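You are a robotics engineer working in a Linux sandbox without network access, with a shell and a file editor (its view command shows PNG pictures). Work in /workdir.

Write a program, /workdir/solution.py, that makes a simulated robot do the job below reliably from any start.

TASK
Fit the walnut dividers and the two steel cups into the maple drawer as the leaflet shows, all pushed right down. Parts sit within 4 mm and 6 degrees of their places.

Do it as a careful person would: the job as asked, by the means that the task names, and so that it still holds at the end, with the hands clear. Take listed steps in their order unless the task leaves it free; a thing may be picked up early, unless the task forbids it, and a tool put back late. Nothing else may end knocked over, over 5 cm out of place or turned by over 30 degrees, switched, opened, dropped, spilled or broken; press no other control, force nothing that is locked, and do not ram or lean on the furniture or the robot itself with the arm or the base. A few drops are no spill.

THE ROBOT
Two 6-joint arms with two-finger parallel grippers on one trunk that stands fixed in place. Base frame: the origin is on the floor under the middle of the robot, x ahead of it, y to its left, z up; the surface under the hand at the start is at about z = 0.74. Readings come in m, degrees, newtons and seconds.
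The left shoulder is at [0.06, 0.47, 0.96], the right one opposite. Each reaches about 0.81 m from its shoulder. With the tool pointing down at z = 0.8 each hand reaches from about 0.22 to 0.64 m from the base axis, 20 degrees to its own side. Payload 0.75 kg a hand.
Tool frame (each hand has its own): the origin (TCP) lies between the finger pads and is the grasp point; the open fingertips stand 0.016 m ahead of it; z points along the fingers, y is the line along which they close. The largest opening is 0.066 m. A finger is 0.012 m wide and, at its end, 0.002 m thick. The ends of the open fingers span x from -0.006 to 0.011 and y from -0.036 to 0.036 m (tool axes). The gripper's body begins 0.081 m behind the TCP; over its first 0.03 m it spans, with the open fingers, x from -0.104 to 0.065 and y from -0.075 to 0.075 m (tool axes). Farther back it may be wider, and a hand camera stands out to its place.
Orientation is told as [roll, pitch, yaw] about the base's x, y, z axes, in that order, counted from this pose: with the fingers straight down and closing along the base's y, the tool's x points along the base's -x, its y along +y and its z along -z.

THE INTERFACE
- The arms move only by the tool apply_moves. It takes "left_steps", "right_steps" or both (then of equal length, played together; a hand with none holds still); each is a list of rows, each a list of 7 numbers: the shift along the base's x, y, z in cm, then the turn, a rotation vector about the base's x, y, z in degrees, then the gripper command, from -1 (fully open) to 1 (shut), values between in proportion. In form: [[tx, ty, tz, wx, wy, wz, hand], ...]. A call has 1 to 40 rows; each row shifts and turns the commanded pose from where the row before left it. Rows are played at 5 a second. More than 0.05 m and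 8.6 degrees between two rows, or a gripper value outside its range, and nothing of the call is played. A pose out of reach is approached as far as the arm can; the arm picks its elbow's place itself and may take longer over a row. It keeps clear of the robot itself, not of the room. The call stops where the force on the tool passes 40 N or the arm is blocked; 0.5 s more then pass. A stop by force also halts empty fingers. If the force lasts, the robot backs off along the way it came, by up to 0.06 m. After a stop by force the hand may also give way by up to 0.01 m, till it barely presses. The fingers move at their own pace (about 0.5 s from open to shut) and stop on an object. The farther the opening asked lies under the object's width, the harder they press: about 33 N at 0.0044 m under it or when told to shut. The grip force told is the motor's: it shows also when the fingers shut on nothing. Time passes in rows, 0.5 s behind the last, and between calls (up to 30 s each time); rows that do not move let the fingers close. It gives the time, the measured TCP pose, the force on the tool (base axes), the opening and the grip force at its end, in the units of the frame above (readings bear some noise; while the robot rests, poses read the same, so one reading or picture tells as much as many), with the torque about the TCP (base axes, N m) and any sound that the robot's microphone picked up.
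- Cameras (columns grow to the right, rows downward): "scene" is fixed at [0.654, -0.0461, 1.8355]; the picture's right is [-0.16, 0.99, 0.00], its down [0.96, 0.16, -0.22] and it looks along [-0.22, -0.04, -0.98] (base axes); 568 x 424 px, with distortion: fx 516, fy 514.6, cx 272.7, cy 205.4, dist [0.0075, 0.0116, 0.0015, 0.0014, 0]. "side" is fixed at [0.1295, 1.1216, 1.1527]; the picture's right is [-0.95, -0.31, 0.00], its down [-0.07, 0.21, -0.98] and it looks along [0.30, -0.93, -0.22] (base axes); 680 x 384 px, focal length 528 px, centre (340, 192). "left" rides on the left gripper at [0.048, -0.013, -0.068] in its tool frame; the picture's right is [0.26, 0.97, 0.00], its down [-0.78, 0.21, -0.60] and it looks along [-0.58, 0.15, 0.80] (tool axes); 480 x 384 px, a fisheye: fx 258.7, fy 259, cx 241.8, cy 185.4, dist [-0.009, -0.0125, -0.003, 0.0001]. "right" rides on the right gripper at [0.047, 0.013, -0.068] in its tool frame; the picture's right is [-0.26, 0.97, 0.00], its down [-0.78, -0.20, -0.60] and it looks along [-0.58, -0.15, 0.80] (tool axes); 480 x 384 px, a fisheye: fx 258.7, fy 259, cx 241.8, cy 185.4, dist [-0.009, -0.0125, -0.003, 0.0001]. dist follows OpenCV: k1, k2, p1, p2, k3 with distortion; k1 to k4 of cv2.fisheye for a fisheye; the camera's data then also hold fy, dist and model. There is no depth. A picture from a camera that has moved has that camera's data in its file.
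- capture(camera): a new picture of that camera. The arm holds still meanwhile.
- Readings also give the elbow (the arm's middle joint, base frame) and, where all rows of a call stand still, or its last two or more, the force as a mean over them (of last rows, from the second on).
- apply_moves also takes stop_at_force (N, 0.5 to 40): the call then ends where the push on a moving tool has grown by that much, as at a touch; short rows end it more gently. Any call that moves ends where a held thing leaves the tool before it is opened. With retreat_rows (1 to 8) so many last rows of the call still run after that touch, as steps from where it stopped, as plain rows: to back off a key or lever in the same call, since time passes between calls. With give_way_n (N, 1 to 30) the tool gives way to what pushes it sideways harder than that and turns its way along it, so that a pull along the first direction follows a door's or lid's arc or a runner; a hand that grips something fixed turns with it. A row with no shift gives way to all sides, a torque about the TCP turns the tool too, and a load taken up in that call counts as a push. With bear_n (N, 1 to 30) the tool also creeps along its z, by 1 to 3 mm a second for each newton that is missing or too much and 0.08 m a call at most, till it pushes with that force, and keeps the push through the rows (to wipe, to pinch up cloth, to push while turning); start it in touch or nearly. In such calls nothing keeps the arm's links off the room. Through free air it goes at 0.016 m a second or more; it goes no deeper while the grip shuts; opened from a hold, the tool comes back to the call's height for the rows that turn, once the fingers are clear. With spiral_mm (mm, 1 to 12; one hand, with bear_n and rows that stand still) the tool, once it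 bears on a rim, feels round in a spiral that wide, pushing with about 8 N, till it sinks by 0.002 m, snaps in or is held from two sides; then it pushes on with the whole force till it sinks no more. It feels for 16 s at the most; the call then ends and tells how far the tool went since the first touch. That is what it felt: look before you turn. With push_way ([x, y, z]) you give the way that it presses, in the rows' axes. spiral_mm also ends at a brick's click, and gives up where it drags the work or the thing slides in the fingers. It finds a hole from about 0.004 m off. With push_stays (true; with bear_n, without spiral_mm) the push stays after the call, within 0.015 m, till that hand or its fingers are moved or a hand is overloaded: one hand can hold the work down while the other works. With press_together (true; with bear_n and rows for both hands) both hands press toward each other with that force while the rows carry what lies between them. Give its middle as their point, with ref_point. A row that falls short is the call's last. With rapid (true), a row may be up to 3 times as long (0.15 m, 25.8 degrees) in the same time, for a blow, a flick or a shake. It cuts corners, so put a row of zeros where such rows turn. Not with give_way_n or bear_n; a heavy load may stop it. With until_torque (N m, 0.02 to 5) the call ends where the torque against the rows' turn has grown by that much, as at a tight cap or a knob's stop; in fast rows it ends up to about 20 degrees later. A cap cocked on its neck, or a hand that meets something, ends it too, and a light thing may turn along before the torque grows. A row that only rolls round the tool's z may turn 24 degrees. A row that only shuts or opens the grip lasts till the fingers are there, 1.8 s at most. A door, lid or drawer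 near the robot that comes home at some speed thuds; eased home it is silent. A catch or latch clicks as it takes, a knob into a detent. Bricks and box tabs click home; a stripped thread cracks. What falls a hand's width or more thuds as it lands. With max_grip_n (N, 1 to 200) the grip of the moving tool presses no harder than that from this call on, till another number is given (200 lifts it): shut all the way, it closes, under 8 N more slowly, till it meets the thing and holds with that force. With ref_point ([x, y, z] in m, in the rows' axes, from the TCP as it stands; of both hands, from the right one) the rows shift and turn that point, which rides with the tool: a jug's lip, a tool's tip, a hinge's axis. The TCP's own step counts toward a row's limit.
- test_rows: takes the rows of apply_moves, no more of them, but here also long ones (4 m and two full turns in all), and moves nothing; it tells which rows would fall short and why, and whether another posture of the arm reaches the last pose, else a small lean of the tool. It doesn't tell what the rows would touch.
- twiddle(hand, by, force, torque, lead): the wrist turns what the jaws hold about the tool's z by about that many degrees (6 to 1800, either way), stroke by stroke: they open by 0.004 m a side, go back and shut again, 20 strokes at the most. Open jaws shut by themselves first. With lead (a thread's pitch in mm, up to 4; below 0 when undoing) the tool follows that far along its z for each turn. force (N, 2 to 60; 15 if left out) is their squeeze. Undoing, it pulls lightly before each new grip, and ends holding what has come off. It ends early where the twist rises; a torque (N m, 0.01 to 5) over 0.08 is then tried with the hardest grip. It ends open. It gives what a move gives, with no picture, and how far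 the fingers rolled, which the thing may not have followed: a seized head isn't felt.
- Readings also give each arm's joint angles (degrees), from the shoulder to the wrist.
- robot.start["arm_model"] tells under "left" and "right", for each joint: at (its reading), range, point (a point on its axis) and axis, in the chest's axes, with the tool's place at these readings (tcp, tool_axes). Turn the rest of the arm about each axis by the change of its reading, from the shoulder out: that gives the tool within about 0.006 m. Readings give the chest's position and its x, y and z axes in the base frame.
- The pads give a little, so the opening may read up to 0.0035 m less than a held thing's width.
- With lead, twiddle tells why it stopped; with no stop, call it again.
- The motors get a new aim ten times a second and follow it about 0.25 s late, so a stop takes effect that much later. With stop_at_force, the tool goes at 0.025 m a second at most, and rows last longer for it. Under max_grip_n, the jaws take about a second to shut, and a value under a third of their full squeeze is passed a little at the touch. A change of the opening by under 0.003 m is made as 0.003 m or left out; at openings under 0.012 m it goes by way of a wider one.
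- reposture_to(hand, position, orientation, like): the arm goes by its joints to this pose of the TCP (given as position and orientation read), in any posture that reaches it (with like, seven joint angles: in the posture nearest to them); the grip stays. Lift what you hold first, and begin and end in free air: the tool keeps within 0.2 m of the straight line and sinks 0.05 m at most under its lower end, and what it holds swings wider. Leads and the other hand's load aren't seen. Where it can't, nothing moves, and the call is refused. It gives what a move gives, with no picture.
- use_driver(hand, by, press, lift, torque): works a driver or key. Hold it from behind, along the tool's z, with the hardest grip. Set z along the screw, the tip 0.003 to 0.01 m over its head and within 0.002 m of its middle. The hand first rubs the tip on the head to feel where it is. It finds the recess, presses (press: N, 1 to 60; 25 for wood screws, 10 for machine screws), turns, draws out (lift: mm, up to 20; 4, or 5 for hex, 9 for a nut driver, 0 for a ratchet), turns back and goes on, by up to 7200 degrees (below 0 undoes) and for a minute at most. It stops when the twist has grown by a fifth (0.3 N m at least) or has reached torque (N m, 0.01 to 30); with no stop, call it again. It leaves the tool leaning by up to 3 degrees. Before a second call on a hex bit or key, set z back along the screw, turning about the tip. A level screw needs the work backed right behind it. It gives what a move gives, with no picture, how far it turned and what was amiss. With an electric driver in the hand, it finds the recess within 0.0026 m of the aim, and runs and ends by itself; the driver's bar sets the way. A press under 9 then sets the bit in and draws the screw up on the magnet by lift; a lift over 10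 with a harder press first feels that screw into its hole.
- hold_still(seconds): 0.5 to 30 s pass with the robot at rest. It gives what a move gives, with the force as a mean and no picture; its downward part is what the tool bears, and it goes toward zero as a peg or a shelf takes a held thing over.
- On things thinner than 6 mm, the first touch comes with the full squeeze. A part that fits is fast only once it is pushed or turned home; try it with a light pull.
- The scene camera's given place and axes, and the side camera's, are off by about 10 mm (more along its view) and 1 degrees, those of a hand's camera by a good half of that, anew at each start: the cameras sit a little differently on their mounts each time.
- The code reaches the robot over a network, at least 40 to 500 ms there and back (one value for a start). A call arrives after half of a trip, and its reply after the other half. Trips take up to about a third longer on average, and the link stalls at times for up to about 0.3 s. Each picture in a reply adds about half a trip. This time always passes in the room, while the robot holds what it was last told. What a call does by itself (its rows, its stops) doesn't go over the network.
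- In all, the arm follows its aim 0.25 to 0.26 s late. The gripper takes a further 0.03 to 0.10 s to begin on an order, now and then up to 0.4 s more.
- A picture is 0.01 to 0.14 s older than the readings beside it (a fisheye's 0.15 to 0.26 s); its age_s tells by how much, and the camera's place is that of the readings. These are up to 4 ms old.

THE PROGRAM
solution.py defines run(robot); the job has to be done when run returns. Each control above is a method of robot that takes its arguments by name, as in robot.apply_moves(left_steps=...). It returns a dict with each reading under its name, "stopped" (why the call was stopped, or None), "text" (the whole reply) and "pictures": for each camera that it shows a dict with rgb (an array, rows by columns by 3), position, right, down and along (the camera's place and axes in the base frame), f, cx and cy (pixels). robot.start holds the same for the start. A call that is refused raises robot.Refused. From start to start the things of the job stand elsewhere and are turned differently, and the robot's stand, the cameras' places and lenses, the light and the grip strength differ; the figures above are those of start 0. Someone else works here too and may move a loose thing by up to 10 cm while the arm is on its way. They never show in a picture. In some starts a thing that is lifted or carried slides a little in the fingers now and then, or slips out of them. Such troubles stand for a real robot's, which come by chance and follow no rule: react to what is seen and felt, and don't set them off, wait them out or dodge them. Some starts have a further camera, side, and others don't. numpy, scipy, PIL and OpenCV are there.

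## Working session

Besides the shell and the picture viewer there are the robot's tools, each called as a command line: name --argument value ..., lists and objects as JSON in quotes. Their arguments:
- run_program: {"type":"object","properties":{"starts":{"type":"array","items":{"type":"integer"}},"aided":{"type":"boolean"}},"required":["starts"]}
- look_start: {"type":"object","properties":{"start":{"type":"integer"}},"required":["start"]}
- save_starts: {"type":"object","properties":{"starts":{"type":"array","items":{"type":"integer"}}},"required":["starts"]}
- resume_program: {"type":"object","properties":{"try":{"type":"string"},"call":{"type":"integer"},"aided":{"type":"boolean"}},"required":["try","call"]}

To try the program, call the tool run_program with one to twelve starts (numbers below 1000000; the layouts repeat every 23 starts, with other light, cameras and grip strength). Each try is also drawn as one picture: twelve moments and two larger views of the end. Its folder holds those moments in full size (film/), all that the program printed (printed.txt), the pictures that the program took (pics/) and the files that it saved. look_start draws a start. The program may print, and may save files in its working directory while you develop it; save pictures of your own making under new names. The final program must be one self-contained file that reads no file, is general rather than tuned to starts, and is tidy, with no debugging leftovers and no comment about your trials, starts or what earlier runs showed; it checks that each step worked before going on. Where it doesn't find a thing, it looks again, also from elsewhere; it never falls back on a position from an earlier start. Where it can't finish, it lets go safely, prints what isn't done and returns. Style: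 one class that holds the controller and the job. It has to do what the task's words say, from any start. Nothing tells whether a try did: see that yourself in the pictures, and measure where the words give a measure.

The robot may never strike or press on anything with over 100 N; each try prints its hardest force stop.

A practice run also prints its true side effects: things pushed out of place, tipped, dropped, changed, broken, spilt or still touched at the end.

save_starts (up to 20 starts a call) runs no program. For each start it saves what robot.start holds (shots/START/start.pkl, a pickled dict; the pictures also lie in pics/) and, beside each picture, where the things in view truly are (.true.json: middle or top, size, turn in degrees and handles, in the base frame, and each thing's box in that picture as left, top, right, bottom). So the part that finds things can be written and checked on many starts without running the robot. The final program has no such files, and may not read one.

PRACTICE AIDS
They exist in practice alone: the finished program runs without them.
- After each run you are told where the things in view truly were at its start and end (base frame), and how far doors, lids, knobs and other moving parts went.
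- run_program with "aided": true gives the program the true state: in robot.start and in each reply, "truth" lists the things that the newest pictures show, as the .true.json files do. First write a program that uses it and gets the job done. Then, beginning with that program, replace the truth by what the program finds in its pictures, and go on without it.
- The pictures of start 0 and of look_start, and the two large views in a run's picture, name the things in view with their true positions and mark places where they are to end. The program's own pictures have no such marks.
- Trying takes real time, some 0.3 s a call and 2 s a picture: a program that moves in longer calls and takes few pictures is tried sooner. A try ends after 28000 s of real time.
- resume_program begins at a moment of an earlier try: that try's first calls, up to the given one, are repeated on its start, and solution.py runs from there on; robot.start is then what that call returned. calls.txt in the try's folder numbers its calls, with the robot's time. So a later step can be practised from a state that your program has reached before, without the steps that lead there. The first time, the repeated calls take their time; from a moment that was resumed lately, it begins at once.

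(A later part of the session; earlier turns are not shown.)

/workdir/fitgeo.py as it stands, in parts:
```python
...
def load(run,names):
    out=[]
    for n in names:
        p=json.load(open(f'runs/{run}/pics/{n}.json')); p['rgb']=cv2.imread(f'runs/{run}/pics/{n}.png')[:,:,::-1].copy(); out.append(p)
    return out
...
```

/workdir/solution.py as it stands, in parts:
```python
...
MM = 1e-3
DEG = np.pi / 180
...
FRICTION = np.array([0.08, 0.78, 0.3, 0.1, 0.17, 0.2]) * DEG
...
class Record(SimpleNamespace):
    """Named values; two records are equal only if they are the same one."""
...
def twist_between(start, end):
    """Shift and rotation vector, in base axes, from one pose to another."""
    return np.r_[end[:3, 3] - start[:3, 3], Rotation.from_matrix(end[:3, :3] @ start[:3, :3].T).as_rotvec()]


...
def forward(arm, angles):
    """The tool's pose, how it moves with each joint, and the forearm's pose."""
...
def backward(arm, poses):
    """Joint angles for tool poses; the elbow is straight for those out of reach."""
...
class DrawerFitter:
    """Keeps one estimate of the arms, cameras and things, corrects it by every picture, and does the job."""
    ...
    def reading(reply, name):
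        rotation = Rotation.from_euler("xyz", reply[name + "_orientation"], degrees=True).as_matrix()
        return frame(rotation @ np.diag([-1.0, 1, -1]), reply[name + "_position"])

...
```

```bash
cd /workdir && ls runs/00[3-7]*/; sed -n 1,60p runs/005_start8/solution.py | cut -c1-200; python - <<'EOF'
import pickle, glob
for f in sorted(glob.glob('/workdir/runs/00[3-7]*/*.pkl')):
    L = pickle.load(open(f,'rb')); print(f, type(L), len(L))
    e = L[min(3,len(L)-1)] if isinstance(L, list) else L
    print(str(e)[:1500])
    print()
EOF
```

```text
runs/003_start8/:
calls.txt
film
film.png
pics
printed.txt
solution.py

runs/004_start8/:
calls.txt
film
film.png
log.pkl
pics
printed.txt
solution.py

runs/005_start8/:
calls.txt
film
film.png
log.pkl
pics
printed.txt
solution.py

runs/006_start31/:
calls.txt
film
film.png
log.pkl
out.pkl
pics
printed.txt
solution.py

runs/006_start8/:
calls.txt
film
film.png
log.pkl
out.pkl
pics
printed.txt
solution.py

runs/007_start8/:
calls.txt
film
film.png
out.pkl
pics
printed.txt
solution.py
import numpy as np, pickle
from scipy.spatial.transform import Rotation as Rot
R0=np.diag([-1.,1,-1])
def rpy2R(o): return Rot.from_euler('xyz',o,degrees=True).as_matrix()@R0
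class C:
    def __init__(s,robot):
        s.r=robot; s.last=robot.start; s.log=[]
        s.cmd={h:(np.array(robot.start[h+'_position']),rpy2R(robot.start[h+'_orientation'])) for h in('left','right')}
        s.g={'left':-1,'right':-1}
    def pose(s,h): return np.array(s.last[h+'_position']),rpy2R(s.last[h+'_orientation'])
    def rows(s,h,p,R,g=None,step=0.04,astep=8):
        p0,Ra=s.cmd[h]
        d=np.array(p)-p0; w=Rot.from_matrix(R@Ra.T).as_rotvec(degrees=True)
        n=int(max(1,np.ceil(np.linalg.norm(d)/step),np.ceil(np.linalg.norm(w)/astep)))
        if g is not None: s.g[h]=g
        s.cmd[h]=(np.array(p,float),R)
        return [[*(d/n*100),*(w/n),s.g[h]] for _ in range(n)]
    def go(s,h,p,rpy,g=None,step=0.04,pad=0,**k):
        rows=s.rows(h,p,rpy2R(rpy),g,step)+[[0]*6+[s.g[h]]]*pad
        s.last=s.r.apply_moves(**{h+'_steps':[[float(x) for x in r] for r in rows]},**k)
        p1,R1=s.pose(h)
        print('go',h,np.round(p,4),rpy,'err',np.round((p1-p)*1000,1),np.round(Rot.from_matrix(R1@rpy2R(rpy).T).as_rotvec(degrees=True),1),s.last[h+'_wrist_force'],s.last['stopped'],s.last['time'],s.la
        s.log.append(('go',h,s.cmd[h],{k:v for k,v in s.last.items() if k!='pictures'}))
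        return s.last
    def cap(s,c):
        r=s.r.capture(camera=c)
        s.log.append(('cap',c,r['pictures'][c],{k:v for k,v in s.last.items() if k!='pictures'},r.get('truth')))
    def save(s): pickle.dump(s.log,open('log.pkl','wb'))
def run(robot):
    c=C(robot)
    L,R='left','right'
    def v(h,p,o,g=None,cam=None):
        c.go(h,p,o,g,pad=2); c.cap(cam or h)
    c.go(L,[0.38,0.2,1.02],[0,0,0],-0.0)
    c.go(R,[0.38,-0.2,1.0],[0,0,0])
    c.go(R,[0.38,-0.04,1.0],[0,-45,90])
    v(L,[0.38,0.12,0.98],[0,0,0],0.0,R)
    v(L,[0.38,0.12,0.98],[0,0,-90],0.0,R)
    v(L,[0.38,0.12,0.98],[0,0,90],0.0,R)
    v(L,[0.38,0.12,0.98],[0,0,90],0.8,R)
    c.go(R,[0.38,-0.1,0.98],[0,-40,90],0.8)
    for yaw,pitch in((-90,-40),):
        c.go(L,[0.38,0.1,0.98],[0,0,0],0.)
        c.go(L,[0.38,0.1,0.98],[0,pitch,yaw],0.)
        c.go(R,[0.38,-0.015,0.98],[0,-40,90],0.8)
        rows=[[0,-1,0,0,0,0,0.]]*13
        print(robot.test_rows(left_steps=rows)['text'])
        v(L,[0.38,0.035,0.98],[0,pitch,yaw],0.)
        v(L,[0.38,0.015,0.98],[0,pitch,yaw],0.)
        c.cap('side'); c.cap('scene')
    c.save()
/workdir/runs/004_start8/log.pkl <class 'list'> 83
('go', 'right', (array([ 0.4 , -0.1 ,  0.92]), array([[-1.,  0.,  0.],
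       [ 0.,  1.,  0.],
       [ 0.,  0., -1.]])), {'stopped': None, 'text': "time: 5.2\nleft_position: [0.3513, 0.3484, 1.05]\nleft_orientation: [-0.2, 0.5, -0.1]\nleft_wrist_force: [2.2, -1.0, 0.4]\nleft_mean force: [2.27, -1.14, 0.9]\nleft_moment: [-0.01, 0.07, 0.0]\nleft_finger_gap: 0.066\nleft_gripper_force: 0.0\nleft_joint angles: [22.4, -8.0, 0.0, 101.0, 0.4, 87.5, 22.2]\nleft_elbow: [0.0762, 0.463, 1.2651]\nright_position: [0.3965, -0.104, 0.9223]\nright_orientation: [0.0, 0.1, 0.1]\nright_wrist_force: [-2.6, -2.4, 0.2]\nright_mean force: [-1.73, -1.66, 0.07]\nright_moment: [-0.02, 0.03, -0.01]\nright_finger_gap: 0.066\nright_gripper_force: 0.0\nright_joint angles: [47.3, 30.8, 0.0, 71.7, 0.2, 77.6, 47.2]\nright_elbow: [0.1989, -0.3188, 1.187]\nright joints allow a turn about the tool's z of: [120.0, -220.0]\nchest position: [-0.0001, 0.0, 0.9599]\nchest axes: [[1.0, 0.0, 0.0], [0.0, 1.0, 0.0], [0.0, 0.0, 1.0]]", 'time': 5.2, 'left_position': [0.3513, 0.3484, 1.05], 'left_orientation': [-0.2, 0.5, -0.1], 'left_wrist_force': [2.2, -1.0, 0.4], 'left_mean force': [2.27, -1.14, 0.9], 'left_moment': [-0.01, 0.07, 0.0], 'left_finger_gap': 0.066, 'left_gripper_force': 0.0, 'left_joint angles': [22.4, -8.0, 0.0, 101.0, 0.4, 87.5, 22.2], 'left_elbow': [0.0762, 0.463, 1.2651], 'right_position': [0.3965, -0.104, 0.9223], 'right_orientation': [0.0, 0.1, 0.1], 'right_wrist_force': [-2.6, -2.4, 0.2], 'right_mean

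/workdir/runs/005_start8/log.pkl <class 'list'> 21
('go', 'left', (array([0.38, 0.12, 0.98]), array([[-1.,  0.,  0.],
       [ 0.,  1.,  0.],
       [ 0.,  0., -1.]])), {'stopped': None, 'text': "time: 7.6\nleft_position: [0.3776, 0.1226, 0.9776]\nleft_orientation: [0.4, 0.2, -0.1]\nleft_wrist_force: [-2.3, 2.7, -0.8]\nleft_mean force: [-2.38, 2.36, -0.83]\nleft_moment: [0.05, 0.05, 0.01]\nleft_finger_gap: 0.033\nleft_gripper_force: 0.1\nleft_joint angles: [47.6, 23.5, 0.0, 73.0, -0.1, 84.0, 47.4]\nleft_elbow: [0.1781, 0.341, 1.211]\nright_position: [0.3777, -0.0428, 1.0]\nright_orientation: [1.6, -44.8, 89.6]\nright_wrist_force: [-1.6, -1.7, -0.4]\nright_mean force: [-2.12, -1.82, -0.19]\nright_moment: [-0.01, -0.1, -0.01]\nright_finger_gap: 0.066\nright_gripper_force: 0.0\nright_joint angles: [41.6, 17.0, 0.0, 90.0, 44.7, 50.3, -71.2]\nright_elbow: [0.1679, -0.3739, 1.2301]\nleft joints allow a turn about the tool's z of: [220.0, -120.0]\nchest position: [-0.0001, 0.0, 0.9599]\nchest axes: [[1.0, 0.0, 0.0], [0.0, 1.0, 0.0], [0.0, 0.0, 1.0]]", 'time': 7.6, 'left_position': [0.3776, 0.1226, 0.9776], 'left_orientation': [0.4, 0.2, -0.1], 'left_wrist_force': [-2.3, 2.7, -0.8], 'left_mean force': [-2.38, 2.36, -0.83], 'left_moment': [0.05, 0.05, 0.01], 'left_finger_gap': 0.033, 'left_gripper_force': 0.1, 'left_joint angles': [47.6, 23.5, 0.0, 73.0, -0.1, 84.0, 47.4], 'left_elbow': [0.1781, 0.341, 1.211], 'right_position': [0.3777, -0.0428, 1.0], 'right_orientation': [1.6, -44.8, 89.6], 'right_wrist_force': [-1.6, -1.7, -0.4], 'r

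/workdir/runs/006_start31/log.pkl <class 'list'> 27
('cap', 'right', {'position': array([ 0.4262, -0.0507,  0.9794]), 'right': array([ 0.9699, -0.2357, -0.0617]), 'down': array([-0.1917, -0.8944,  0.4041]), 'along': array([-0.1505, -0.38  , -0.9127]), 'f': 258.7, 'cx': 241.8, 'cy': 185.4, 'fy': 259.0, 'dist': array([-0.009 , -0.0125, -0.003 ,  0.0001]), 'model': 'fisheye', 'age_s': 0.195, 'rgb': array([[[0, 0, 0],
        [0, 0, 0],
        [0, 0, 0],
        ...,
        [0, 0, 0],
        [0, 0, 0],
        [0, 0, 0]],

       [[0, 0, 0],
        [0, 0, 0],
        [0, 0, 0],
        ...,
        [2, 2, 2],
        [0, 1, 1],
        [0, 0, 0]],

       [[0, 0, 0],
        [0, 0, 0],
        [0, 0, 0],
        ...,
        [2, 1, 1],
        [1, 1, 1],
        [0, 0, 0]],

       ...,

       [[0, 0, 1],
        [0, 0, 0],
        [0, 0, 0],
        ...,
        [0, 0, 0],
        [0, 0, 0],
        [1, 0, 1]],

       [[0, 0, 0],
        [0, 0, 0],
        [0, 0, 0],
        ...,
        [0, 0, 0],
        [0, 0, 0],
        [0, 0, 0]],

       [[0, 0, 0],
        [0, 0, 0],
        [0, 0, 0],
        ...,
        [0, 0, 0],
        [0, 0, 1],
        [2, 1, 1]]], shape=(384, 480, 3), dtype=uint8)}, {'stopped': None, 'text': "time: 7.6\nleft_position: [0.3309, 0.3005, 1.0391]\nleft_orientation: [0.0, 0.2, -0.1]\nleft_wrist_force: [1.5, -0.4, 0.3]\nleft_moment: [-0.02, 0.08, 0.01]\nleft_finger_gap: 0.066\nleft_gripper_force: 0.0\nleft_joint angles: [32.0, -7.2, 0.0, 102.2, 0.1, 85.2, 31.9]\nleft_elbow: [0.078, 0.459, 1.265]\

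/workdir/runs/006_start31/out.pkl <class 'list'> 134
((0, 0.875), array([0.76397367, 0.54783196, 1.33191258, 0.20016607, 1.10078336,
       2.24533286]), array([0.76718839, 0.54864478, 1.32097378, 0.18995984, 1.12542868,
       2.25478775]), {'stopped': None, 'text': "time: 8.8\nleft_position: [0.3308, 0.3006, 1.0391]\nleft_orientation: [0.0, 0.2, -0.1]\nleft_wrist_force: [2.2, -1.8, 0.3]\nleft_moment: [-0.05, 0.09, 0.0]\nleft_finger_gap: 0.066\nleft_gripper_force: 0.1\nleft_joint angles: [32.0, -7.2, 0.0, 102.3, 0.1, 85.2, 31.9]\nleft_elbow: [0.078, 0.459, 1.265]\nright_position: [0.4136, -0.0818, 0.902]\nright_orientation: [-0.4, 13.1, -89.3]\nright_wrist_force: [-1.3, -1.4, 0.3]\nright_moment: [0.01, -0.01, 0.0]\nright_finger_gap: 0.066\nright_gripper_force: 0.1\nright_joint angles: [44.0, 31.4, 0.0, 75.7, 10.9, 64.5, 129.2]\nright_elbow: [0.2092, -0.326, 1.185]\nright joints allow a turn about the tool's z of: [40.0, -300.0]\nchest position: [0.0001, -0.0, 0.96]\nchest axes: [[1.0, 0.0, 0.0], [0.0, 1.0, 0.0], [0.0, 0.0, 1.0]]", 'time': 8.8, 'left_position': [0.3308, 0.3006, 1.0391], 'left_orientation': [0.0, 0.2, -0.1], 'left_wrist_force': [2.2, -1.8, 0.3], 'left_moment': [-0.05, 0.09, 0.0], 'left_finger_gap': 0.066, 'left_gripper_force': 0.1, 'left_joint angles': [32.0, -7.2, 0.0, 102.3, 0.1, 85.2, 31.9], 'left_elbow': [0.078, 0.459, 1.265], 'right_position': [0.4136, -0.0818, 0.902], 'right_orientation': [-0.4, 13.1, -89.3], 'right_wrist_force': [-1.3, -1.4, 0.3], 'right_moment': [0.01, -0.01, 0.0], 'right_finger_gap': 0.

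/workdir/runs/006_start8/log.pkl <class 'list'> 27
('cap', 'right', {'position': array([ 0.4253, -0.0511,  0.9778]), 'right': array([ 0.9698, -0.2364, -0.0598]), 'down': array([-0.1929, -0.8936,  0.4054]), 'along': array([-0.1493, -0.3816, -0.9122]), 'f': 258.7, 'cx': 241.8, 'cy': 185.4, 'fy': 259.0, 'dist': array([-0.009 , -0.0125, -0.003 ,  0.0001]), 'model': 'fisheye', 'age_s': 0.18, 'rgb': array([[[0, 2, 1],
        [1, 1, 1],
        [1, 1, 0],
        ...,
        [0, 0, 0],
        [0, 0, 0],
        [0, 0, 0]],

       [[0, 0, 0],
        [0, 1, 1],
        [0, 1, 1],
        ...,
        [0, 0, 0],
        [0, 0, 0],
        [0, 0, 0]],

       [[0, 0, 0],
        [0, 1, 1],
        [0, 0, 1],
        ...,
        [0, 0, 0],
        [0, 0, 0],
        [0, 1, 0]],

       ...,

       [[0, 0, 0],
        [0, 0, 1],
        [1, 1, 1],
        ...,
        [1, 1, 1],
        [0, 0, 0],
        [0, 0, 0]],

       [[1, 1, 1],
        [0, 1, 1],
        [0, 0, 0],
        ...,
        [1, 1, 0],
        [0, 0, 0],
        [0, 0, 0]],

       [[0, 0, 0],
        [0, 1, 0],
        [0, 0, 0],
        ...,
        [1, 0, 0],
        [2, 2, 2],
        [0, 0, 0]]], shape=(384, 480, 3), dtype=uint8)}, {'stopped': None, 'text': "time: 8.1\nleft_position: [0.3305, 0.2977, 1.0387]\nleft_orientation: [0.1, 0.4, 0.0]\nleft_wrist_force: [1.9, -1.6, 0.8]\nleft_moment: [0.02, 0.06, 0.0]\nleft_finger_gap: 0.066\nleft_gripper_force: 0.1\nleft_joint angles: [32.4, -6.9, 0.0, 102.0, 0.2, 85.3, 32.3]\nleft_elbow: [0.0802, 0.458, 1.2651]\nr

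/workdir/runs/006_start8/out.pkl <class 'list'> 134
((0, 0.875), array([0.76404108, 0.54771029, 1.33237221, 0.20029768, 1.10051132,
       2.24531875]), array([0.76747997, 0.54498903, 1.32951995, 0.18828935, 1.11548581,
       2.25499792]), {'stopped': None, 'text': "time: 9.4\nleft_position: [0.3304, 0.2978, 1.0387]\nleft_orientation: [0.1, 0.4, 0.0]\nleft_wrist_force: [1.4, -0.6, 0.4]\nleft_moment: [0.05, 0.08, 0.0]\nleft_finger_gap: 0.066\nleft_gripper_force: 0.1\nleft_joint angles: [32.4, -6.9, 0.0, 102.0, 0.2, 85.3, 32.3]\nleft_elbow: [0.079, 0.458, 1.2648]\nright_position: [0.4137, -0.0822, 0.9015]\nright_orientation: [-0.1, 13.2, -89.3]\nright_wrist_force: [0.8, 0.5, 0.9]\nright_moment: [-0.04, 0.06, -0.01]\nright_finger_gap: 0.066\nright_gripper_force: 0.0\nright_joint angles: [44.0, 31.2, 0.0, 76.2, 10.8, 63.9, 129.2]\nright_elbow: [0.2089, -0.327, 1.1859]\nright joints allow a turn about the tool's z of: [40.0, -300.0]\nchest position: [-0.0001, 0.0, 0.9599]\nchest axes: [[1.0, 0.0, 0.0], [0.0, 1.0, 0.0], [0.0, 0.0, 1.0]]", 'time': 9.4, 'left_position': [0.3304, 0.2978, 1.0387], 'left_orientation': [0.1, 0.4, 0.0], 'left_wrist_force': [1.4, -0.6, 0.4], 'left_moment': [0.05, 0.08, 0.0], 'left_finger_gap': 0.066, 'left_gripper_force': 0.1, 'left_joint angles': [32.4, -6.9, 0.0, 102.0, 0.2, 85.3, 32.3], 'left_elbow': [0.079, 0.458, 1.2648], 'right_position': [0.4137, -0.0822, 0.9015], 'right_orientation': [-0.1, 13.2, -89.3], 'right_wrist_force': [0.8, 0.5, 0.9], 'right_moment': [-0.04, 0.06, -0.01], 'right_finger_gap':

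/workdir/runs/007_start8/out.pkl <class 'list'> 80
('d4', array([ 0.00474299,  0.01040469,  0.01283276, -0.01191066, -0.0078643 ,
        0.0151593 ]), array([ 0.00061853,  0.02148101,  0.00590342, -0.00557583, -0.0026359 ,
        0.0038726 ]))
```

```bash
cd /workdir && cat > t_tau.py <<'EOF'
import pickle, numpy as np
from solution import *
np.set_printoptions(precision=2, suppress=True, linewidth=200)
for run, st in (('006_start8', 8), ('006_start31', 8)):
    start = pickle.load(open(f'shots/{st}/start.pkl', 'rb'))
    j = DrawerFitter(Record(start=start)); arm = j.arms[1]
    out = pickle.load(open(f'runs/{run}/out.pkl', 'rb'))
    lag, tau = [], []
    for tag, aim, got, r in out:
        q = backward(arm, j.reading(r, 'right')); J = forward(arm, q)[1]
        lag.append((aim - got) / DEG); tau.append(J.T @ np.r_[r['right_wrist_force'], r['right_moment']])
    lag, tau = np.array(lag), np.array(tau)
    print(run, len(lag))
    for k in range(6):
        a, b = np.polyfit(tau[:, k], lag[:, k], 1)
        print(k, 'deg/Nm %.2f' % a, 'bias %.2f' % b, 'sd lag %.2f' % lag[:, k].std(), 'resid %.2f' % (lag[:, k] - a * tau[:, k] - b).std(), 'sd tau %.2f' % tau[:, k].std(), 'range', tau[:, k].min().round(2), tau[:, k].max().round(2))
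    A = np.c_[tau, np.ones(len(tau))]
    C = np.linalg.lstsq(A, lag, rcond=None)[0]; print(C.T); print((lag - A @ C).std(0))
EOF
python t_tau.py
```

```text
Traceback (most recent call last):
  File "/workdir/t_tau.py", line 9, in <module>
    for tag, aim, got, r in out:
        ^^^^^^^^^^^^^^^^
ValueError: not enough values to unpack (expected 4, got 2)
```

```bash
cd /workdir && sed -i 's/for tag, aim, got, r in out:/for tag, aim, got, r in [o for o in out if len(o) == 4]:/' t_tau.py && python t_tau.py
```

```text
006_start8 110
0 deg/Nm 0.02 bias -0.14 sd lag 0.08 resid 0.08 sd tau 0.25 range -0.71 0.81
1 deg/Nm -0.34 bias -0.27 sd lag 0.43 resid 0.41 sd tau 0.38 range -0.97 0.9
2 deg/Nm -0.09 bias 0.38 sd lag 0.26 resid 0.25 sd tau 0.54 range -1.17 1.36
3 deg/Nm -0.12 bias 0.65 sd lag 0.15 resid 0.15 sd tau 0.10 range -0.29 0.34
4 deg/Nm -0.25 bias -1.22 sd lag 0.35 resid 0.34 sd tau 0.31 range -0.84 0.73
5 deg/Nm -1.60 bias -0.45 sd lag 0.20 resid 0.20 sd tau 0.02 range -0.06 0.04
[[ 0.28 -0.05  0.01 -0.73 -0.12  0.51 -0.14]
 [-0.24 -0.85  0.22  0.42  0.87  0.88 -0.37]
 [-0.42 -0.49  1.17  1.3  -1.69 -1.15  0.4 ]
 [ 0.03 -0.57  0.96 -0.11 -1.15  0.86  0.64]
 [ 0.81  0.24 -1.24 -2.6   1.32  2.83 -1.26]
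 [ 0.56 -0.25  0.27 -1.81 -0.51  0.66 -0.46]]
[0.08 0.27 0.24 0.14 0.31 0.19]
006_start31 110
0 deg/Nm -0.06 bias -0.08 sd lag 0.08 resid 0.08 sd tau 0.30 range -0.76 0.8
1 deg/Nm -0.34 bias -0.55 sd lag 0.41 resid 0.39 sd tau 0.35 range -0.97 0.84
2 deg/Nm -0.05 bias 0.65 sd lag 0.30 resid 0.30 sd tau 0.52 range -1.15 1.32
3 deg/Nm 0.06 bias 0.53 sd lag 0.16 resid 0.16 sd tau 0.10 range -0.25 0.23
4 deg/Nm -0.29 bias -1.21 sd lag 0.33 resid 0.31 sd tau 0.31 range -0.92 0.65
5 deg/Nm 0.06 bias -0.35 sd lag 0.20 resid 0.20 sd tau 0.02 range -0.06 0.06
[[-0.01  0.04 -0.11 -0.13  0.07  0.27 -0.08]
 [-0.68  0.16 -1.26  1.13  2.8  -2.27 -0.59]
 [-0.71 -0.94  1.62  2.68 -1.89 -1.98  0.69]
 [-0.13 -0.21  0.35  0.5  -0.33 -2.28  0.52]
 [ 0.91  0.4  -1.13 -3.1   0.97  1.96 -1.24]
 [ 0.37 -0.07 -0.25 -1.45  0.29  1.75 -0.36]]
[0.07 0.25 0.28 0.15 0.3  0.19]
```

```bash
cd /workdir && cat > t_fric3.py <<'EOF'
import pickle, glob, sys, numpy as np
from solution import *
import matplotlib; matplotlib.use('Agg')
EOF
python -c "import matplotlib" 2>&1; cat > t_fric3.py <<'EOF'
import pickle, glob, sys, numpy as np
from solution import *
np.set_printoptions(precision=2, suppress=True, linewidth=220)
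R = {j: [] for j in range(6)}
for run in sorted(glob.glob('runs/010*')):
    mv = pickle.load(open(run + '/snaps.pkl', 'rb'))[1]
    for arm in ('left', 'right'):
        M = [m for m in mv if m['arm'] == arm]
        for a, b in zip(M, M[1:]):
            if len(a['path']) == 30 or len(b['path']) == 30 or max(a['force'][2], b['force'][2]) > 3: continue
            if np.abs(b['end'] - b['start']).max() > 14 * DEG: continue
            for j in range(6):
                da = (a['end'] - a['start'])[j] / DEG; la = (a['path'][-1] - (a['path'][-3] if len(a['path']) > 2 else a['start']))[j] / DEG
                db = (b['end'] - b['start'])[j] / DEG
                if abs(db) > .3 and abs(da) > .3 and np.sign(la) == np.sign(da):
                    dl = ((b['aim'] - b['end']) - (a['aim'] - a['end']))[j] / DEG
                    q = b['end']; reach = .3 * np.sin(q[1]) + .25 * np.sin(q[1] + q[2])
                    R[j].append((np.sign(da) != np.sign(db), dl * np.sign(db), reach, abs(db), run[-2:], arm, b['pressing'], a['pressing']))
for j in range(6):
    for rev in (True, False):
        X = np.array([r[1:4] for r in R[j] if r[0] == rev])
        if len(X) > 5:
            c = np.linalg.lstsq(np.c_[np.ones(len(X)), X[:, 1] - .35, X[:, 2]], X[:, 0], rcond=None)[0]
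            print(j, 'rev' if rev else 'same', len(X), 'median dlag %.2f sd %.2f' % (np.median(X[:, 0]), X[:, 0].std()), 'fit const, reach, size', c, 'reach range', X[:, 1].min().round(2), X[:, 1].max().round(2))
for j in (1, 2):
    G = {}
    for r in R[j]:
        if r[0]: G.setdefault(r[4:6], []).append(r[1] / 2)
    print(j, {k: (len(v), round(float(np.median(v)), 2)) for k, v in G.items()})
EOF
python t_fric3.py
```

```text
Traceback (most recent call last):
  File "<string>", line 1, in <module>
    import matplotlib
ModuleNotFoundError: No module named 'matplotlib'
0 rev 21 median dlag 0.14 sd 0.12 fit const, reach, size [ 0.19 -0.06 -0.04] reach range 0.28 0.53
0 same 13 median dlag 0.03 sd 0.14 fit const, reach, size [-0.04  0.87  0.06] reach range 0.27 0.47
1 rev 67 median dlag 1.82 sd 0.39 fit const, reach, size [1.42 2.73 0.04] reach range 0.27 0.54
1 same 138 median dlag 0.07 sd 0.23 fit const, reach, size [ 0.11 -0.13 -0.01] reach range 0.27 0.54
2 rev 74 median dlag 0.49 sd 0.66 fit const, reach, size [ 0.78 -0.25 -0.11] reach range 0.27 0.54
2 same 119 median dlag -0.15 sd 0.41 fit const, reach, size [ 0.01  0.31 -0.13] reach range 0.27 0.54
3 rev 52 median dlag 0.20 sd 0.34 fit const, reach, size [0.17 0.02 0.  ] reach range 0.27 0.54
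3 same 71 median dlag 0.01 sd 0.49 fit const, reach, size [ 0.24 -1.07 -0.09] reach range 0.28 0.54
4 rev 65 median dlag 0.33 sd 0.48 fit const, reach, size [ 0.31 -0.97 -0.  ] reach range 0.27 0.54
4 same 173 median dlag -0.03 sd 0.35 fit const, reach, size [ 0.12 -0.41 -0.04] reach range 0.27 0.54
5 rev 87 median dlag 0.22 sd 0.37 fit const, reach, size [0.18 0.31 0.02] reach range 0.27 0.54
5 same 87 median dlag -0.02 sd 0.46 fit const, reach, size [ 0.31 -1.87 -0.1 ] reach range 0.28 0.54
1 {('t0', 'right'): (8, 0.9), ('11', 'left'): (4, 0.9), ('11', 'right'): (7, 0.97), ('17', 'right'): (9, 0.93), ('t2', 'left'): (1, 0.88), ('t2', 'right'): (10, 0.88), ('22', 'right'): (6, 1.05), ('t6', 'left'): (13, 0.76), ('t6', 'right'): (9, 0.92)}
2 {('t0', 'right'): (10, 0.22), ('11', 'left'): (9, 0.32), ('11', 'right'): (5, 0.62), ('17', 'right'): (11, 0.19), ('t2', 'right'): (9, 0.28), ('22', 'right'): (8, 0.27), ('t6', 'left'): (11, 0.2), ('t6', 'right'): (11, 0.04)}
```

```bash
cd /workdir && cat > t_fric4.py <<'EOF'
import pickle, glob, sys, numpy as np
from solution import *
np.set_printoptions(precision=2, suppress=True, linewidth=220)
start = pickle.load(open('shots/0/start.pkl', 'rb')); J = DrawerFitter(Record(start=start))
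def state(m, s):
    anchor = m['start']
    for q in m['path']:
        moved = np.abs(q - anchor) > .06 * DEG
        s = np.where(moved, np.sign(q - anchor), s); anchor = np.where(moved, q, anchor)
    return s
X, Y, Q, T, D = [], [], [], [], []
for run in sorted(glob.glob(sys.argv[1] if len(sys.argv) > 1 else 'runs/010*')):
    mv = pickle.load(open(run + '/snaps.pkl', 'rb'))[1]
    for arm in ('left', 'right'):
        M = [m for m in mv if m['arm'] == arm]; s = np.zeros(6)
        for m in M: m['s0'] = s; s = m['s1'] = state(m, s)
        for a, b in zip(M, M[1:]):
            if len(a['path']) == 30 or len(b['path']) == 30 or max(a['force'][2], b['force'][2]) > 3 or b['pressing'] or a['pressing']: continue
            if np.abs(b['end'] - b['start']).max() > 14 * DEG: continue
            X.append(np.r_[b['s1'] - a['s1'], (b['end'] - a['end']) / DEG / 10]); Y.append(((b['aim'] - b['end']) - (a['aim'] - a['end'])) / DEG); Q.append(b['end'])
            T.append(forward(J.arms[0], b['end'])[1] @ (b['end'] - b['path'][-1]) / np.repeat([MM, DEG], 3)); D.append(np.abs(a['end'] - a['start']).max() / DEG)
X, Y, Q, T, D = map(np.array, (X, Y, Q, T, D))
C = np.linalg.lstsq(X, Y, rcond=None)[0]; print(len(X)); print(C.T); R = Y - X @ C; print('resid', R.std(0)); print(np.corrcoef(R.T))
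cart = np.array([forward(J.arms[0], q)[1] @ (r * DEG) for q, r in zip(Q, R)]) / np.repeat([MM, DEG], 3)
print('cart resid', cart.std(0), 'actual', T.std(0), T.mean(0)); print('after big', T[D > 14].std(0), T[D > 14].mean(0), 'after small', T[D <= 14].std(0), T[D <= 14].mean(0))
EOF
python t_fric4.py
```

```text
190
[[ 0.11 -0.01  0.   -0.   -0.03 -0.01 -0.4   0.05  0.05  0.23  0.07  0.22]
 [-0.02  0.91 -0.01 -0.01  0.01 -0.03  0.42 -0.21  0.17 -0.26 -0.15 -0.2 ]
 [ 0.03 -0.1   0.37 -0.    0.    0.02 -0.92 -0.59 -1.84  0.72 -0.69  0.56]
 [-0.04  0.01 -0.01  0.09  0.03 -0.06  0.94 -0.97 -0.84 -0.67 -0.89  0.03]
 [-0.01  0.07 -0.04  0.03  0.15  0.01  0.69  0.51  1.39 -0.26  0.73 -0.1 ]
 [ 0.03 -0.01 -0.02  0.04 -0.02  0.19 -0.23  0.76  0.61 -0.82  0.63 -1.44]]
resid [0.12 0.25 0.44 0.33 0.37 0.37]
[[ 1.    0.08 -0.04 -0.15  0.01  0.35]
 [ 0.08  1.   -0.67 -0.1   0.51  0.14]
 [-0.04 -0.67  1.    0.05 -0.78 -0.03]
 [-0.15 -0.1   0.05  1.   -0.08 -0.83]
 [ 0.01  0.51 -0.78 -0.08  1.    0.1 ]
 [ 0.35  0.14 -0.03 -0.83  0.1   1.  ]]
cart resid [1.05 1.14 1.8  0.24 0.23 0.21] actual [1.24 1.15 2.21 0.27 0.27 0.26] [-0.15  0.01 -0.24  0.01  0.05 -0.01]
after big [1.45 1.38 2.03 0.33 0.28 0.27] [-0.48 -0.06 -0.87 -0.01  0.12 -0.05] after small [1.05 0.98 2.22 0.23 0.25 0.25] [0.04 0.05 0.14 0.02 0.02 0.01]
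```

```bash
cd /workdir && cat > t_fric5.py <<'EOF'
import pickle, glob, sys, numpy as np
from solution import *
np.set_printoptions(precision=1, suppress=True, linewidth=220)
start = pickle.load(open('shots/0/start.pkl', 'rb')); J = DrawerFitter(Record(start=start))
def state(m, s):
    anchor = m['start']
    for q in m['path']:
        moved = np.abs(q - anchor) > .06 * DEG
        s = np.where(moved, np.sign(q - anchor), s); anchor = np.where(moved, q, anchor)
    return s
run, arm = sys.argv[1:3]
mv = pickle.load(open(f'runs/{run}/snaps.pkl', 'rb'))[1]
M = [m for m in mv if m['arm'] == arm]; s = np.zeros(6); A = J.arms[arm == 'right']
for m in M:
    s = state(m, s); q = m['end']; reach = .3 * np.sin(q[1]) + .25 * np.sin(q[1] + q[2])
    F = FRICTION.copy(); F[1] = (.23 + 1.37 * reach) * DEG
    a, e = forward(A, m['aim'] - s * F)[0], forward(A, m['end'])[0]
    tw = twist_between(e, a)
    print(m['call'], int(m['pressing']), 'n=%2d' % len(m['path']), 'q', np.round(q / DEG).astype(int), 'dp', tw[:3] / MM, 'dR(tool)', e[:3, :3].T @ tw[3:] / DEG, 'jlag', (m['aim'] - s * F - m['end']) / DEG, 'Fz', m['force'][2], m['held'])
EOF
python t_fric5.py 010_start6 right | head -64
```

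```text
3 0 n=41 q [-31 -19 102   1  98 -31] dp [-1.  -2.5 -7.5] dR(tool) [1.5 0.  0.1] jlag [ 0.5 -0.6  1.8 -1.3 -2.   0.4] Fz 0.7 None
17 0 n=43 q [63 38 54 -1 88 64] dp [ 1.6 -0.8  3.8] dR(tool) [-0.2 -0.2 -0.1] jlag [-0.2 -0.3 -0.2 -0.1  0.2 -0.3] Fz -0.2 None
19 0 n= 9 q [59 53 39  3 86 30] dp [1.7 1.  5.8] dR(tool) [ 0.2 -0.9 -0.1] jlag [ 0.1 -0.2 -0.7 -0.6  0.3  0.1] Fz -1.5 None
22 0 n=45 q [-32 -20 102   3  97 -30] dp [ 0.4 -2.1 -7. ] dR(tool) [1.5 0.1 0.1] jlag [ 1.  -0.4  1.6 -1.4 -1.9  0.9] Fz 1.1 None
24 0 n=34 q [26 51 64  8 85 20] dp [3.5 1.2 2.2] dR(tool) [ 0.5 -0.6 -0.2] jlag [ 0.2  0.2 -1.  -0.7  0.4  0.2] Fz -0.3 None
26 0 n= 2 q [25 54 64 10 82 18] dp [3.4 0.4 1. ] dR(tool) [ 0.7 -0.5 -0.2] jlag [ 0.2  0.3 -1.  -0.8  0.4  0.2] Fz 0.9 None
28 0 n= 2 q [25 57 65 10 78 17] dp [4.9 1.2 0.9] dR(tool) [ 0.8 -0.7 -0.1] jlag [ 0.2  0.5 -1.4 -0.9  0.4  0.5] Fz 0.8 None
31 0 n= 4 q [25 51 62  9 87 19] dp [3.1 1.  2.4] dR(tool) [ 0.5 -0.7 -0.7] jlag [ 0.2  0.1 -0.8 -0.6  0.2 -0.3] Fz -2.9 long
33 0 n=30 q [ 52  61  37  16  65 135] dp [ 2.5  2.  11.7] dR(tool) [-0.   2.6 -0.2] jlag [-0.6 -1.3  1.   2.2 -1.3 -1.6] Fz -0.8 long
38 0 n= 2 q [ 52  60  42  18  60 134] dp [ 1.8  1.2 10.8] dR(tool) [ 0.1  2.6 -0.5] jlag [-0.6 -1.5  1.4  2.5 -1.4 -2.3] Fz -1.3 long
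41 0 n= 1 q [ 52  60  44  18  58 133] dp [ 3.   2.8 16.9] dR(tool) [-0.1  2.7 -0.4] jlag [-0.6 -1.5  0.4  2.3 -0.7 -1.8] Fz -1.5 long
44 1 n= 2 q [ 52  61  43  18  58 133] dp [ 2.4  2.1 11.1] dR(tool) [ 0.   2.5 -0.3] jlag [-0.6 -1.2  0.9  2.4 -1.2 -2.1] Fz -0.5 long
47 1 n=30 q [ 52  61  44  19  57 133] dp [1.2 3.  7.7] dR(tool) [ 0.1  2.4 -0.5] jlag [-0.4 -0.9  0.9  2.4 -1.4 -2.2] Fz -1.2 long
50 1 n=30 q [ 52  61  44  19  56 133] dp [2.6 0.7 7.9] dR(tool) [ 0.2  2.1 -0.6] jlag [-0.6 -0.9  0.9  2.2 -1.  -2.4] Fz -2.0 long
53 0 n= 2 q [ 52  60  41  18  61 134] dp [ 2.6  1.4 13.3] dR(tool) [-0.3  2.5 -0.6] jlag [-0.5 -1.6  1.3  2.  -1.4 -1.9] Fz -2.9 long
56 0 n= 2 q [ 52  60  44  18  58 133] dp [ 2.9  3.8 20.5] dR(tool) [-0.5  2.9 -0.7] jlag [-0.5 -1.9  0.4  2.1 -0.8 -1.8] Fz -1.1 long
59 1 n= 2 q [ 52  60  43  18  57 133] dp [ 2.   3.1 10.7] dR(tool) [ 0.2  2.7 -0.5] jlag [-0.6 -1.   0.7  2.6 -1.1 -2.3] Fz -0.6 long
62 1 n=30 q [ 52  60  43  19  57 133] dp [1.9 1.  6.6] dR(tool) [ 0.2  2.2 -0.3] jlag [-0.6 -0.9  1.2  2.4 -1.3 -2.2] Fz -1.7 long
65 1 n=30 q [ 52  60  44  19  57 133] dp [1.9 1.5 7.6] dR(tool) [ 0.3  2.2 -0.7] jlag [-0.6 -0.8  0.7  2.3 -1.  -2.4] Fz -1.1 long
70 0 n= 3 q [ 52  57  38  17  64 136] dp [ 0.9  1.4 13.5] dR(tool) [ 0.2  2.7 -0.7] jlag [-0.6 -1.6  1.2  2.5 -1.2 -2.3] Fz -2.2 long
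73 0 n= 1 q [ 52  59  40  18  63 134] dp [ 1.6  1.2 10.1] dR(tool) [ 0.1  2.5 -0.3] jlag [-0.6 -1.4  1.4  2.3 -1.5 -1.9] Fz -0.7 long
78 0 n= 3 q [ 52  60  42  18  60 134] dp [ 2.3  1.5 10.2] dR(tool) [-0.   2.4 -0.3] jlag [-0.6 -1.3  1.1  2.2 -1.4 -2. ] Fz -0.5 long
81 0 n= 2 q [ 52  60  43  19  58 133] dp [ 2.7  1.1 10.1] dR(tool) [-0.1  2.2 -0.4] jlag [-0.6 -1.2  0.9  2.  -1.1 -1.9] Fz 0.2 long
84 1 n=30 q [ 52  61  45  18  57 133] dp [2.5 2.6 6.6] dR(tool) [ 0.4  2.2 -0.4] jlag [-0.6 -0.5  0.2  2.5 -0.8 -2.3] Fz -0.8 long
87 1 n= 5 q [ 52  62  46  19  54 131] dp [2.6 2.8 7.6] dR(tool) [ 0.3  2.  -0.1] jlag [-0.5 -0.5  0.   2.2 -0.5 -1.8] Fz 1.1 long
90 1 n= 5 q [ 52  64  46  19  51 131] dp [4.7 3.2 9.7] dR(tool) [ 0.3  2.5 -0.2] jlag [-0.8 -0.5 -0.1  2.9 -0.5 -2.6] Fz 0.8 long
93 1 n= 5 q [ 52  66  47  20  50 130] dp [3.1 2.7 8.7] dR(tool) [ 0.3  2.1 -0.3] jlag [-0.6 -0.6  0.1  2.5 -0.4 -2.3] Fz 1.8 long
97 0 n= 4 q [ 52  60  43  18  58 134] dp [0.7 3.1 9.3] dR(tool) [ 0.4  2.6 -0.5] jlag [-0.5 -1.   0.8  2.7 -1.1 -2.4] Fz -2.3 None
101 0 n=33 q [ 44  25 108 -37  26  70] dp [4.1 2.4 0.3] dR(tool) [ 0.2 -0.5  0.7] jlag [ 0.1  0.6 -0.8 -1.   0.2  1.6] Fz 1.2 None
103 0 n= 3 q [ 45  33 107 -50  23  85] dp [ 2.6  2.5 -1.1] dR(tool) [ 0.4 -0.6  0.1] jlag [ 0.4  0.7 -0.7 -1.6  0.6  1.8] Fz 0.3 None
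105 0 n= 2 q [ 45  37 108 -62  21  97] dp [3.8 3.3 0.1] dR(tool) [ 0.8 -0.3  0.2] jlag [ 0.4  0.7 -1.4  1.   1.3 -0.6] Fz 1.5 None
108 0 n= 4 q [ 45  27 106 -40  29  74] dp [4.2 1.7 1.4] dR(tool) [ 0.4 -0.6  0.6] jlag [ 0.1  0.5 -0.9 -0.9  0.6  1.3] Fz -3.4 long
110 0 n=39 q [ 44  71  22  25  70 -52] dp [ 2.5  2.1 12.4] dR(tool) [ 2.6 -1.1 -0.8] jlag [ 0.3 -2.9  3.6 -0.7 -3.5 -0.5] Fz -1.6 long
114 0 n= 1 q [ 44  68  29  27  63 -56] dp [ 2.   3.  14.2] dR(tool) [ 2.4 -0.9 -0.9] jlag [ 0.4 -2.3  2.  -0.9 -2.5 -0.1] Fz -2.1 long
117 0 n= 1 q [ 44  68  29  27  63 -56] dp [ 2.3  3.6 12.5] dR(tool) [ 2.2 -1.  -0.7] jlag [ 0.4 -1.8  1.5 -0.7 -2.3  0.2] Fz -0.9 long
120 1 n=30 q [ 44  71  27  28  63 -56] dp [ 1.5  2.6 12.3] dR(tool) [ 2.5 -0.9 -0.9] jlag [ 0.5 -2.7  3.2 -0.8 -3.3 -0.3] Fz 0.5 long
123 1 n= 5 q [ 44  72  29  28  61 -57] dp [ 2.1  5.1 14.8] dR(tool) [ 2.6 -0.9 -1.1] jlag [ 0.6 -2.2  1.8 -1.1 -2.6  0.1] Fz -0.1 long
126 1 n= 5 q [ 44  75  28  27  59 -57] dp [ 3.   5.1 13.6] dR(tool) [ 2.3 -1.  -0.9] jlag [ 0.5 -1.9  1.5 -0.7 -2.4  0.1] Fz 0.6 long
129 1 n= 4 q [ 44  76  28  28  58 -58] dp [2.8 5.1 8.6] dR(tool) [ 2.2 -0.7 -0.8] jlag [ 0.5 -1.3  1.1 -1.  -2.3  0.3] Fz 5.8 long
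133 0 n= 4 q [ 45  73  22  25  68 -53] dp [ 1.2  2.7 12.2] dR(tool) [ 2.3 -1.  -1.1] jlag [ 0.4 -2.8  3.4 -0.7 -3.1 -0.7] Fz -1.2 None
137 0 n=30 q [15 33 91  3 68  9] dp [ 2.7 -1.7 -1.8] dR(tool) [ 1.1 -0.6 -0.2] jlag [ 0.3  0.3 -0.1 -1.2 -0.6  0.5] Fz -0.8 None
139 0 n= 3 q [14 40 89  3 64  9] dp [ 4.7 -0.1  0.6] dR(tool) [ 0.9 -0.7 -0.1] jlag [ 0.3  0.3 -0.8 -1.1 -0.1  0.7] Fz 1.2 None
141 0 n= 2 q [14 43 89  3 60  9] dp [3.8 0.6 0. ] dR(tool) [ 1.  -0.3 -0.1] jlag [ 0.4  0.5 -1.  -1.1  0.4  0.9] Fz 1.3 None
144 0 n= 4 q [14 35 87  3 71  9] dp [ 5.5 -0.2  0. ] dR(tool) [ 1.1 -0.8 -0.2] jlag [ 0.4  0.5 -0.9 -1.2 -0.2  0.6] Fz -1.6 cross
148 0 n=34 q [  53   59   40  -11   73 -127] dp [ 1.1 -0.4  6.2] dR(tool) [2.4 1.6 0.4] jlag [-0.2 -2.9  4.4  0.1 -4.5  0.5] Fz 0.6 cross
152 0 n= 2 q [  52   57   47  -10   67 -126] dp [2.8 0.8 8. ] dR(tool) [3.  1.9 0.1] jlag [-0.4 -2.7  3.9  0.2 -4.8 -0.1] Fz -1.7 cross
155 0 n= 1 q [  52   57   48  -10   64 -126] dp [ 4.   0.9 12. ] dR(tool) [2.9 2.1 0.2] jlag [-0.4 -2.7  3.2  0.1 -4.1 -0.1] Fz -0.9 cross
158 1 n=30 q [  52   58   49  -10   63 -126] dp [ 3.3  2.4 11.2] dR(tool) [2.9 2.1 0.3] jlag [-0.2 -2.5  3.   0.1 -4.1  0.1] Fz 0.6 cross
161 1 n= 4 q [  52   58   49  -11   61 -125] dp [3.8 1.6 8. ] dR(tool) [2.9 1.7 0.3] jlag [-0.4 -2.2  3.   0.3 -4.2 -0.2] Fz -0.7 cross
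164 1 n= 5 q [  52   60   51  -10   59 -125] dp [3.4 2.1 7.5] dR(tool) [2.6 1.8 0.4] jlag [-0.3 -2.   2.8 -0.1 -4.   0.3] Fz 0.8 cross
167 1 n= 3 q [  52   60   51  -11   58 -125] dp [3.6 2.4 5.7] dR(tool) [2.7 1.8 0.3] jlag [-0.3 -1.8  2.8  0.  -4.3  0.2] Fz 2.9 cross
170 1 n=30 q [  52   60   51  -11   57 -125] dp [4.2 2.5 9.4] dR(tool) [2.8 2.  0.2] jlag [-0.3 -2.1  2.7 -0.1 -4.1  0.1] Fz 0.4 cross
173 1 n= 5 q [  52   62   52  -11   55 -124] dp [4.1 2.9 7.6] dR(tool) [2.7 2.  0.2] jlag [-0.3 -1.9  2.7 -0.2 -4.2  0.2] Fz 0.8 cross
176 1 n= 2 q [  52   62   52  -11   55 -124] dp [3.9 3.2 6.9] dR(tool) [2.7 1.8 0.3] jlag [-0.3 -1.7  2.5 -0.  -4.1  0.2] Fz 2.6 cross
179 1 n=30 q [  52   62   53  -11   53 -124] dp [4.  3.4 7.5] dR(tool) [2.5 1.6 0.4] jlag [-0.2 -1.5  2.   0.  -3.5  0.2] Fz 6.0 cross
183 0 n= 4 q [  52   55   50  -10   63 -126] dp [4.2 0.8 7.5] dR(tool) [2.6 1.9 0.2] jlag [-0.4 -2.1  2.9  0.  -4.1 -0. ] Fz -1.6 None
187 0 n=28 q [  28   17  115   -5   39 -151] dp [ 4.2 -1.8 -1.4] dR(tool) [1.5 1.5 0.2] jlag [-1.1 -0.2  1.   1.3 -2.8 -1.9] Fz -1.1 None
189 0 n= 3 q [  27   24  115   -5   34 -151] dp [ 6.3 -1.1 -2. ] dR(tool) [ 1.8  1.9 -0.2] jlag [-1.2  0.   0.9  1.6 -3.5 -2.7] Fz 0.2 None
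191 0 n= 2 q [  27   29  116   -6   28 -151] dp [ 6.1 -0.7 -2.3] dR(tool) [ 1.7  1.7 -0.3] jlag [-1.2  0.3  0.6  1.9 -3.2 -3.1] Fz 0.8 None
194 0 n= 4 q [  27   19  112   -4   41 -154] dp [ 3.6 -0.5 -0.9] dR(tool) [1.9 1.7 0. ] jlag [-1.1 -0.5  1.2  1.9 -3.1 -2.5] Fz -2.4 cross
197 0 n=31 q [  68   56   53  -33   58 -119] dp [ 2.6  2.5 10.5] dR(tool) [2.7 2.  0.6] jlag [-0.4 -2.3  2.8 -0.7 -3.9  0.9] Fz 0.6 cross
209 0 n= 4 q [  71   49   55  -32   64 -119] dp [ 1.8 -0.3  7.2] dR(tool) [2.4 1.8 0.5] jlag [-0.3 -2.4  3.3 -0.7 -3.9  1. ] Fz -1.2 None
211 0 n=47 q [-32 -22 105   2  92 -29] dp [ 0.1 -2.6 -5.2] dR(tool) [ 1.5  0.2 -0.1] jlag [ 0.9 -0.2  1.1 -1.5 -1.5  0.7] Fz 1.0 None
215 0 n=38 q [ 43  45  68  47  45 -74] dp [ 5.  -0.6  8.3] dR(tool) [ 2.1 -0.8 -0.5] jlag [-0.  -1.1  0.6 -0.1 -1.9 -0.2] Fz 0.2 None
```

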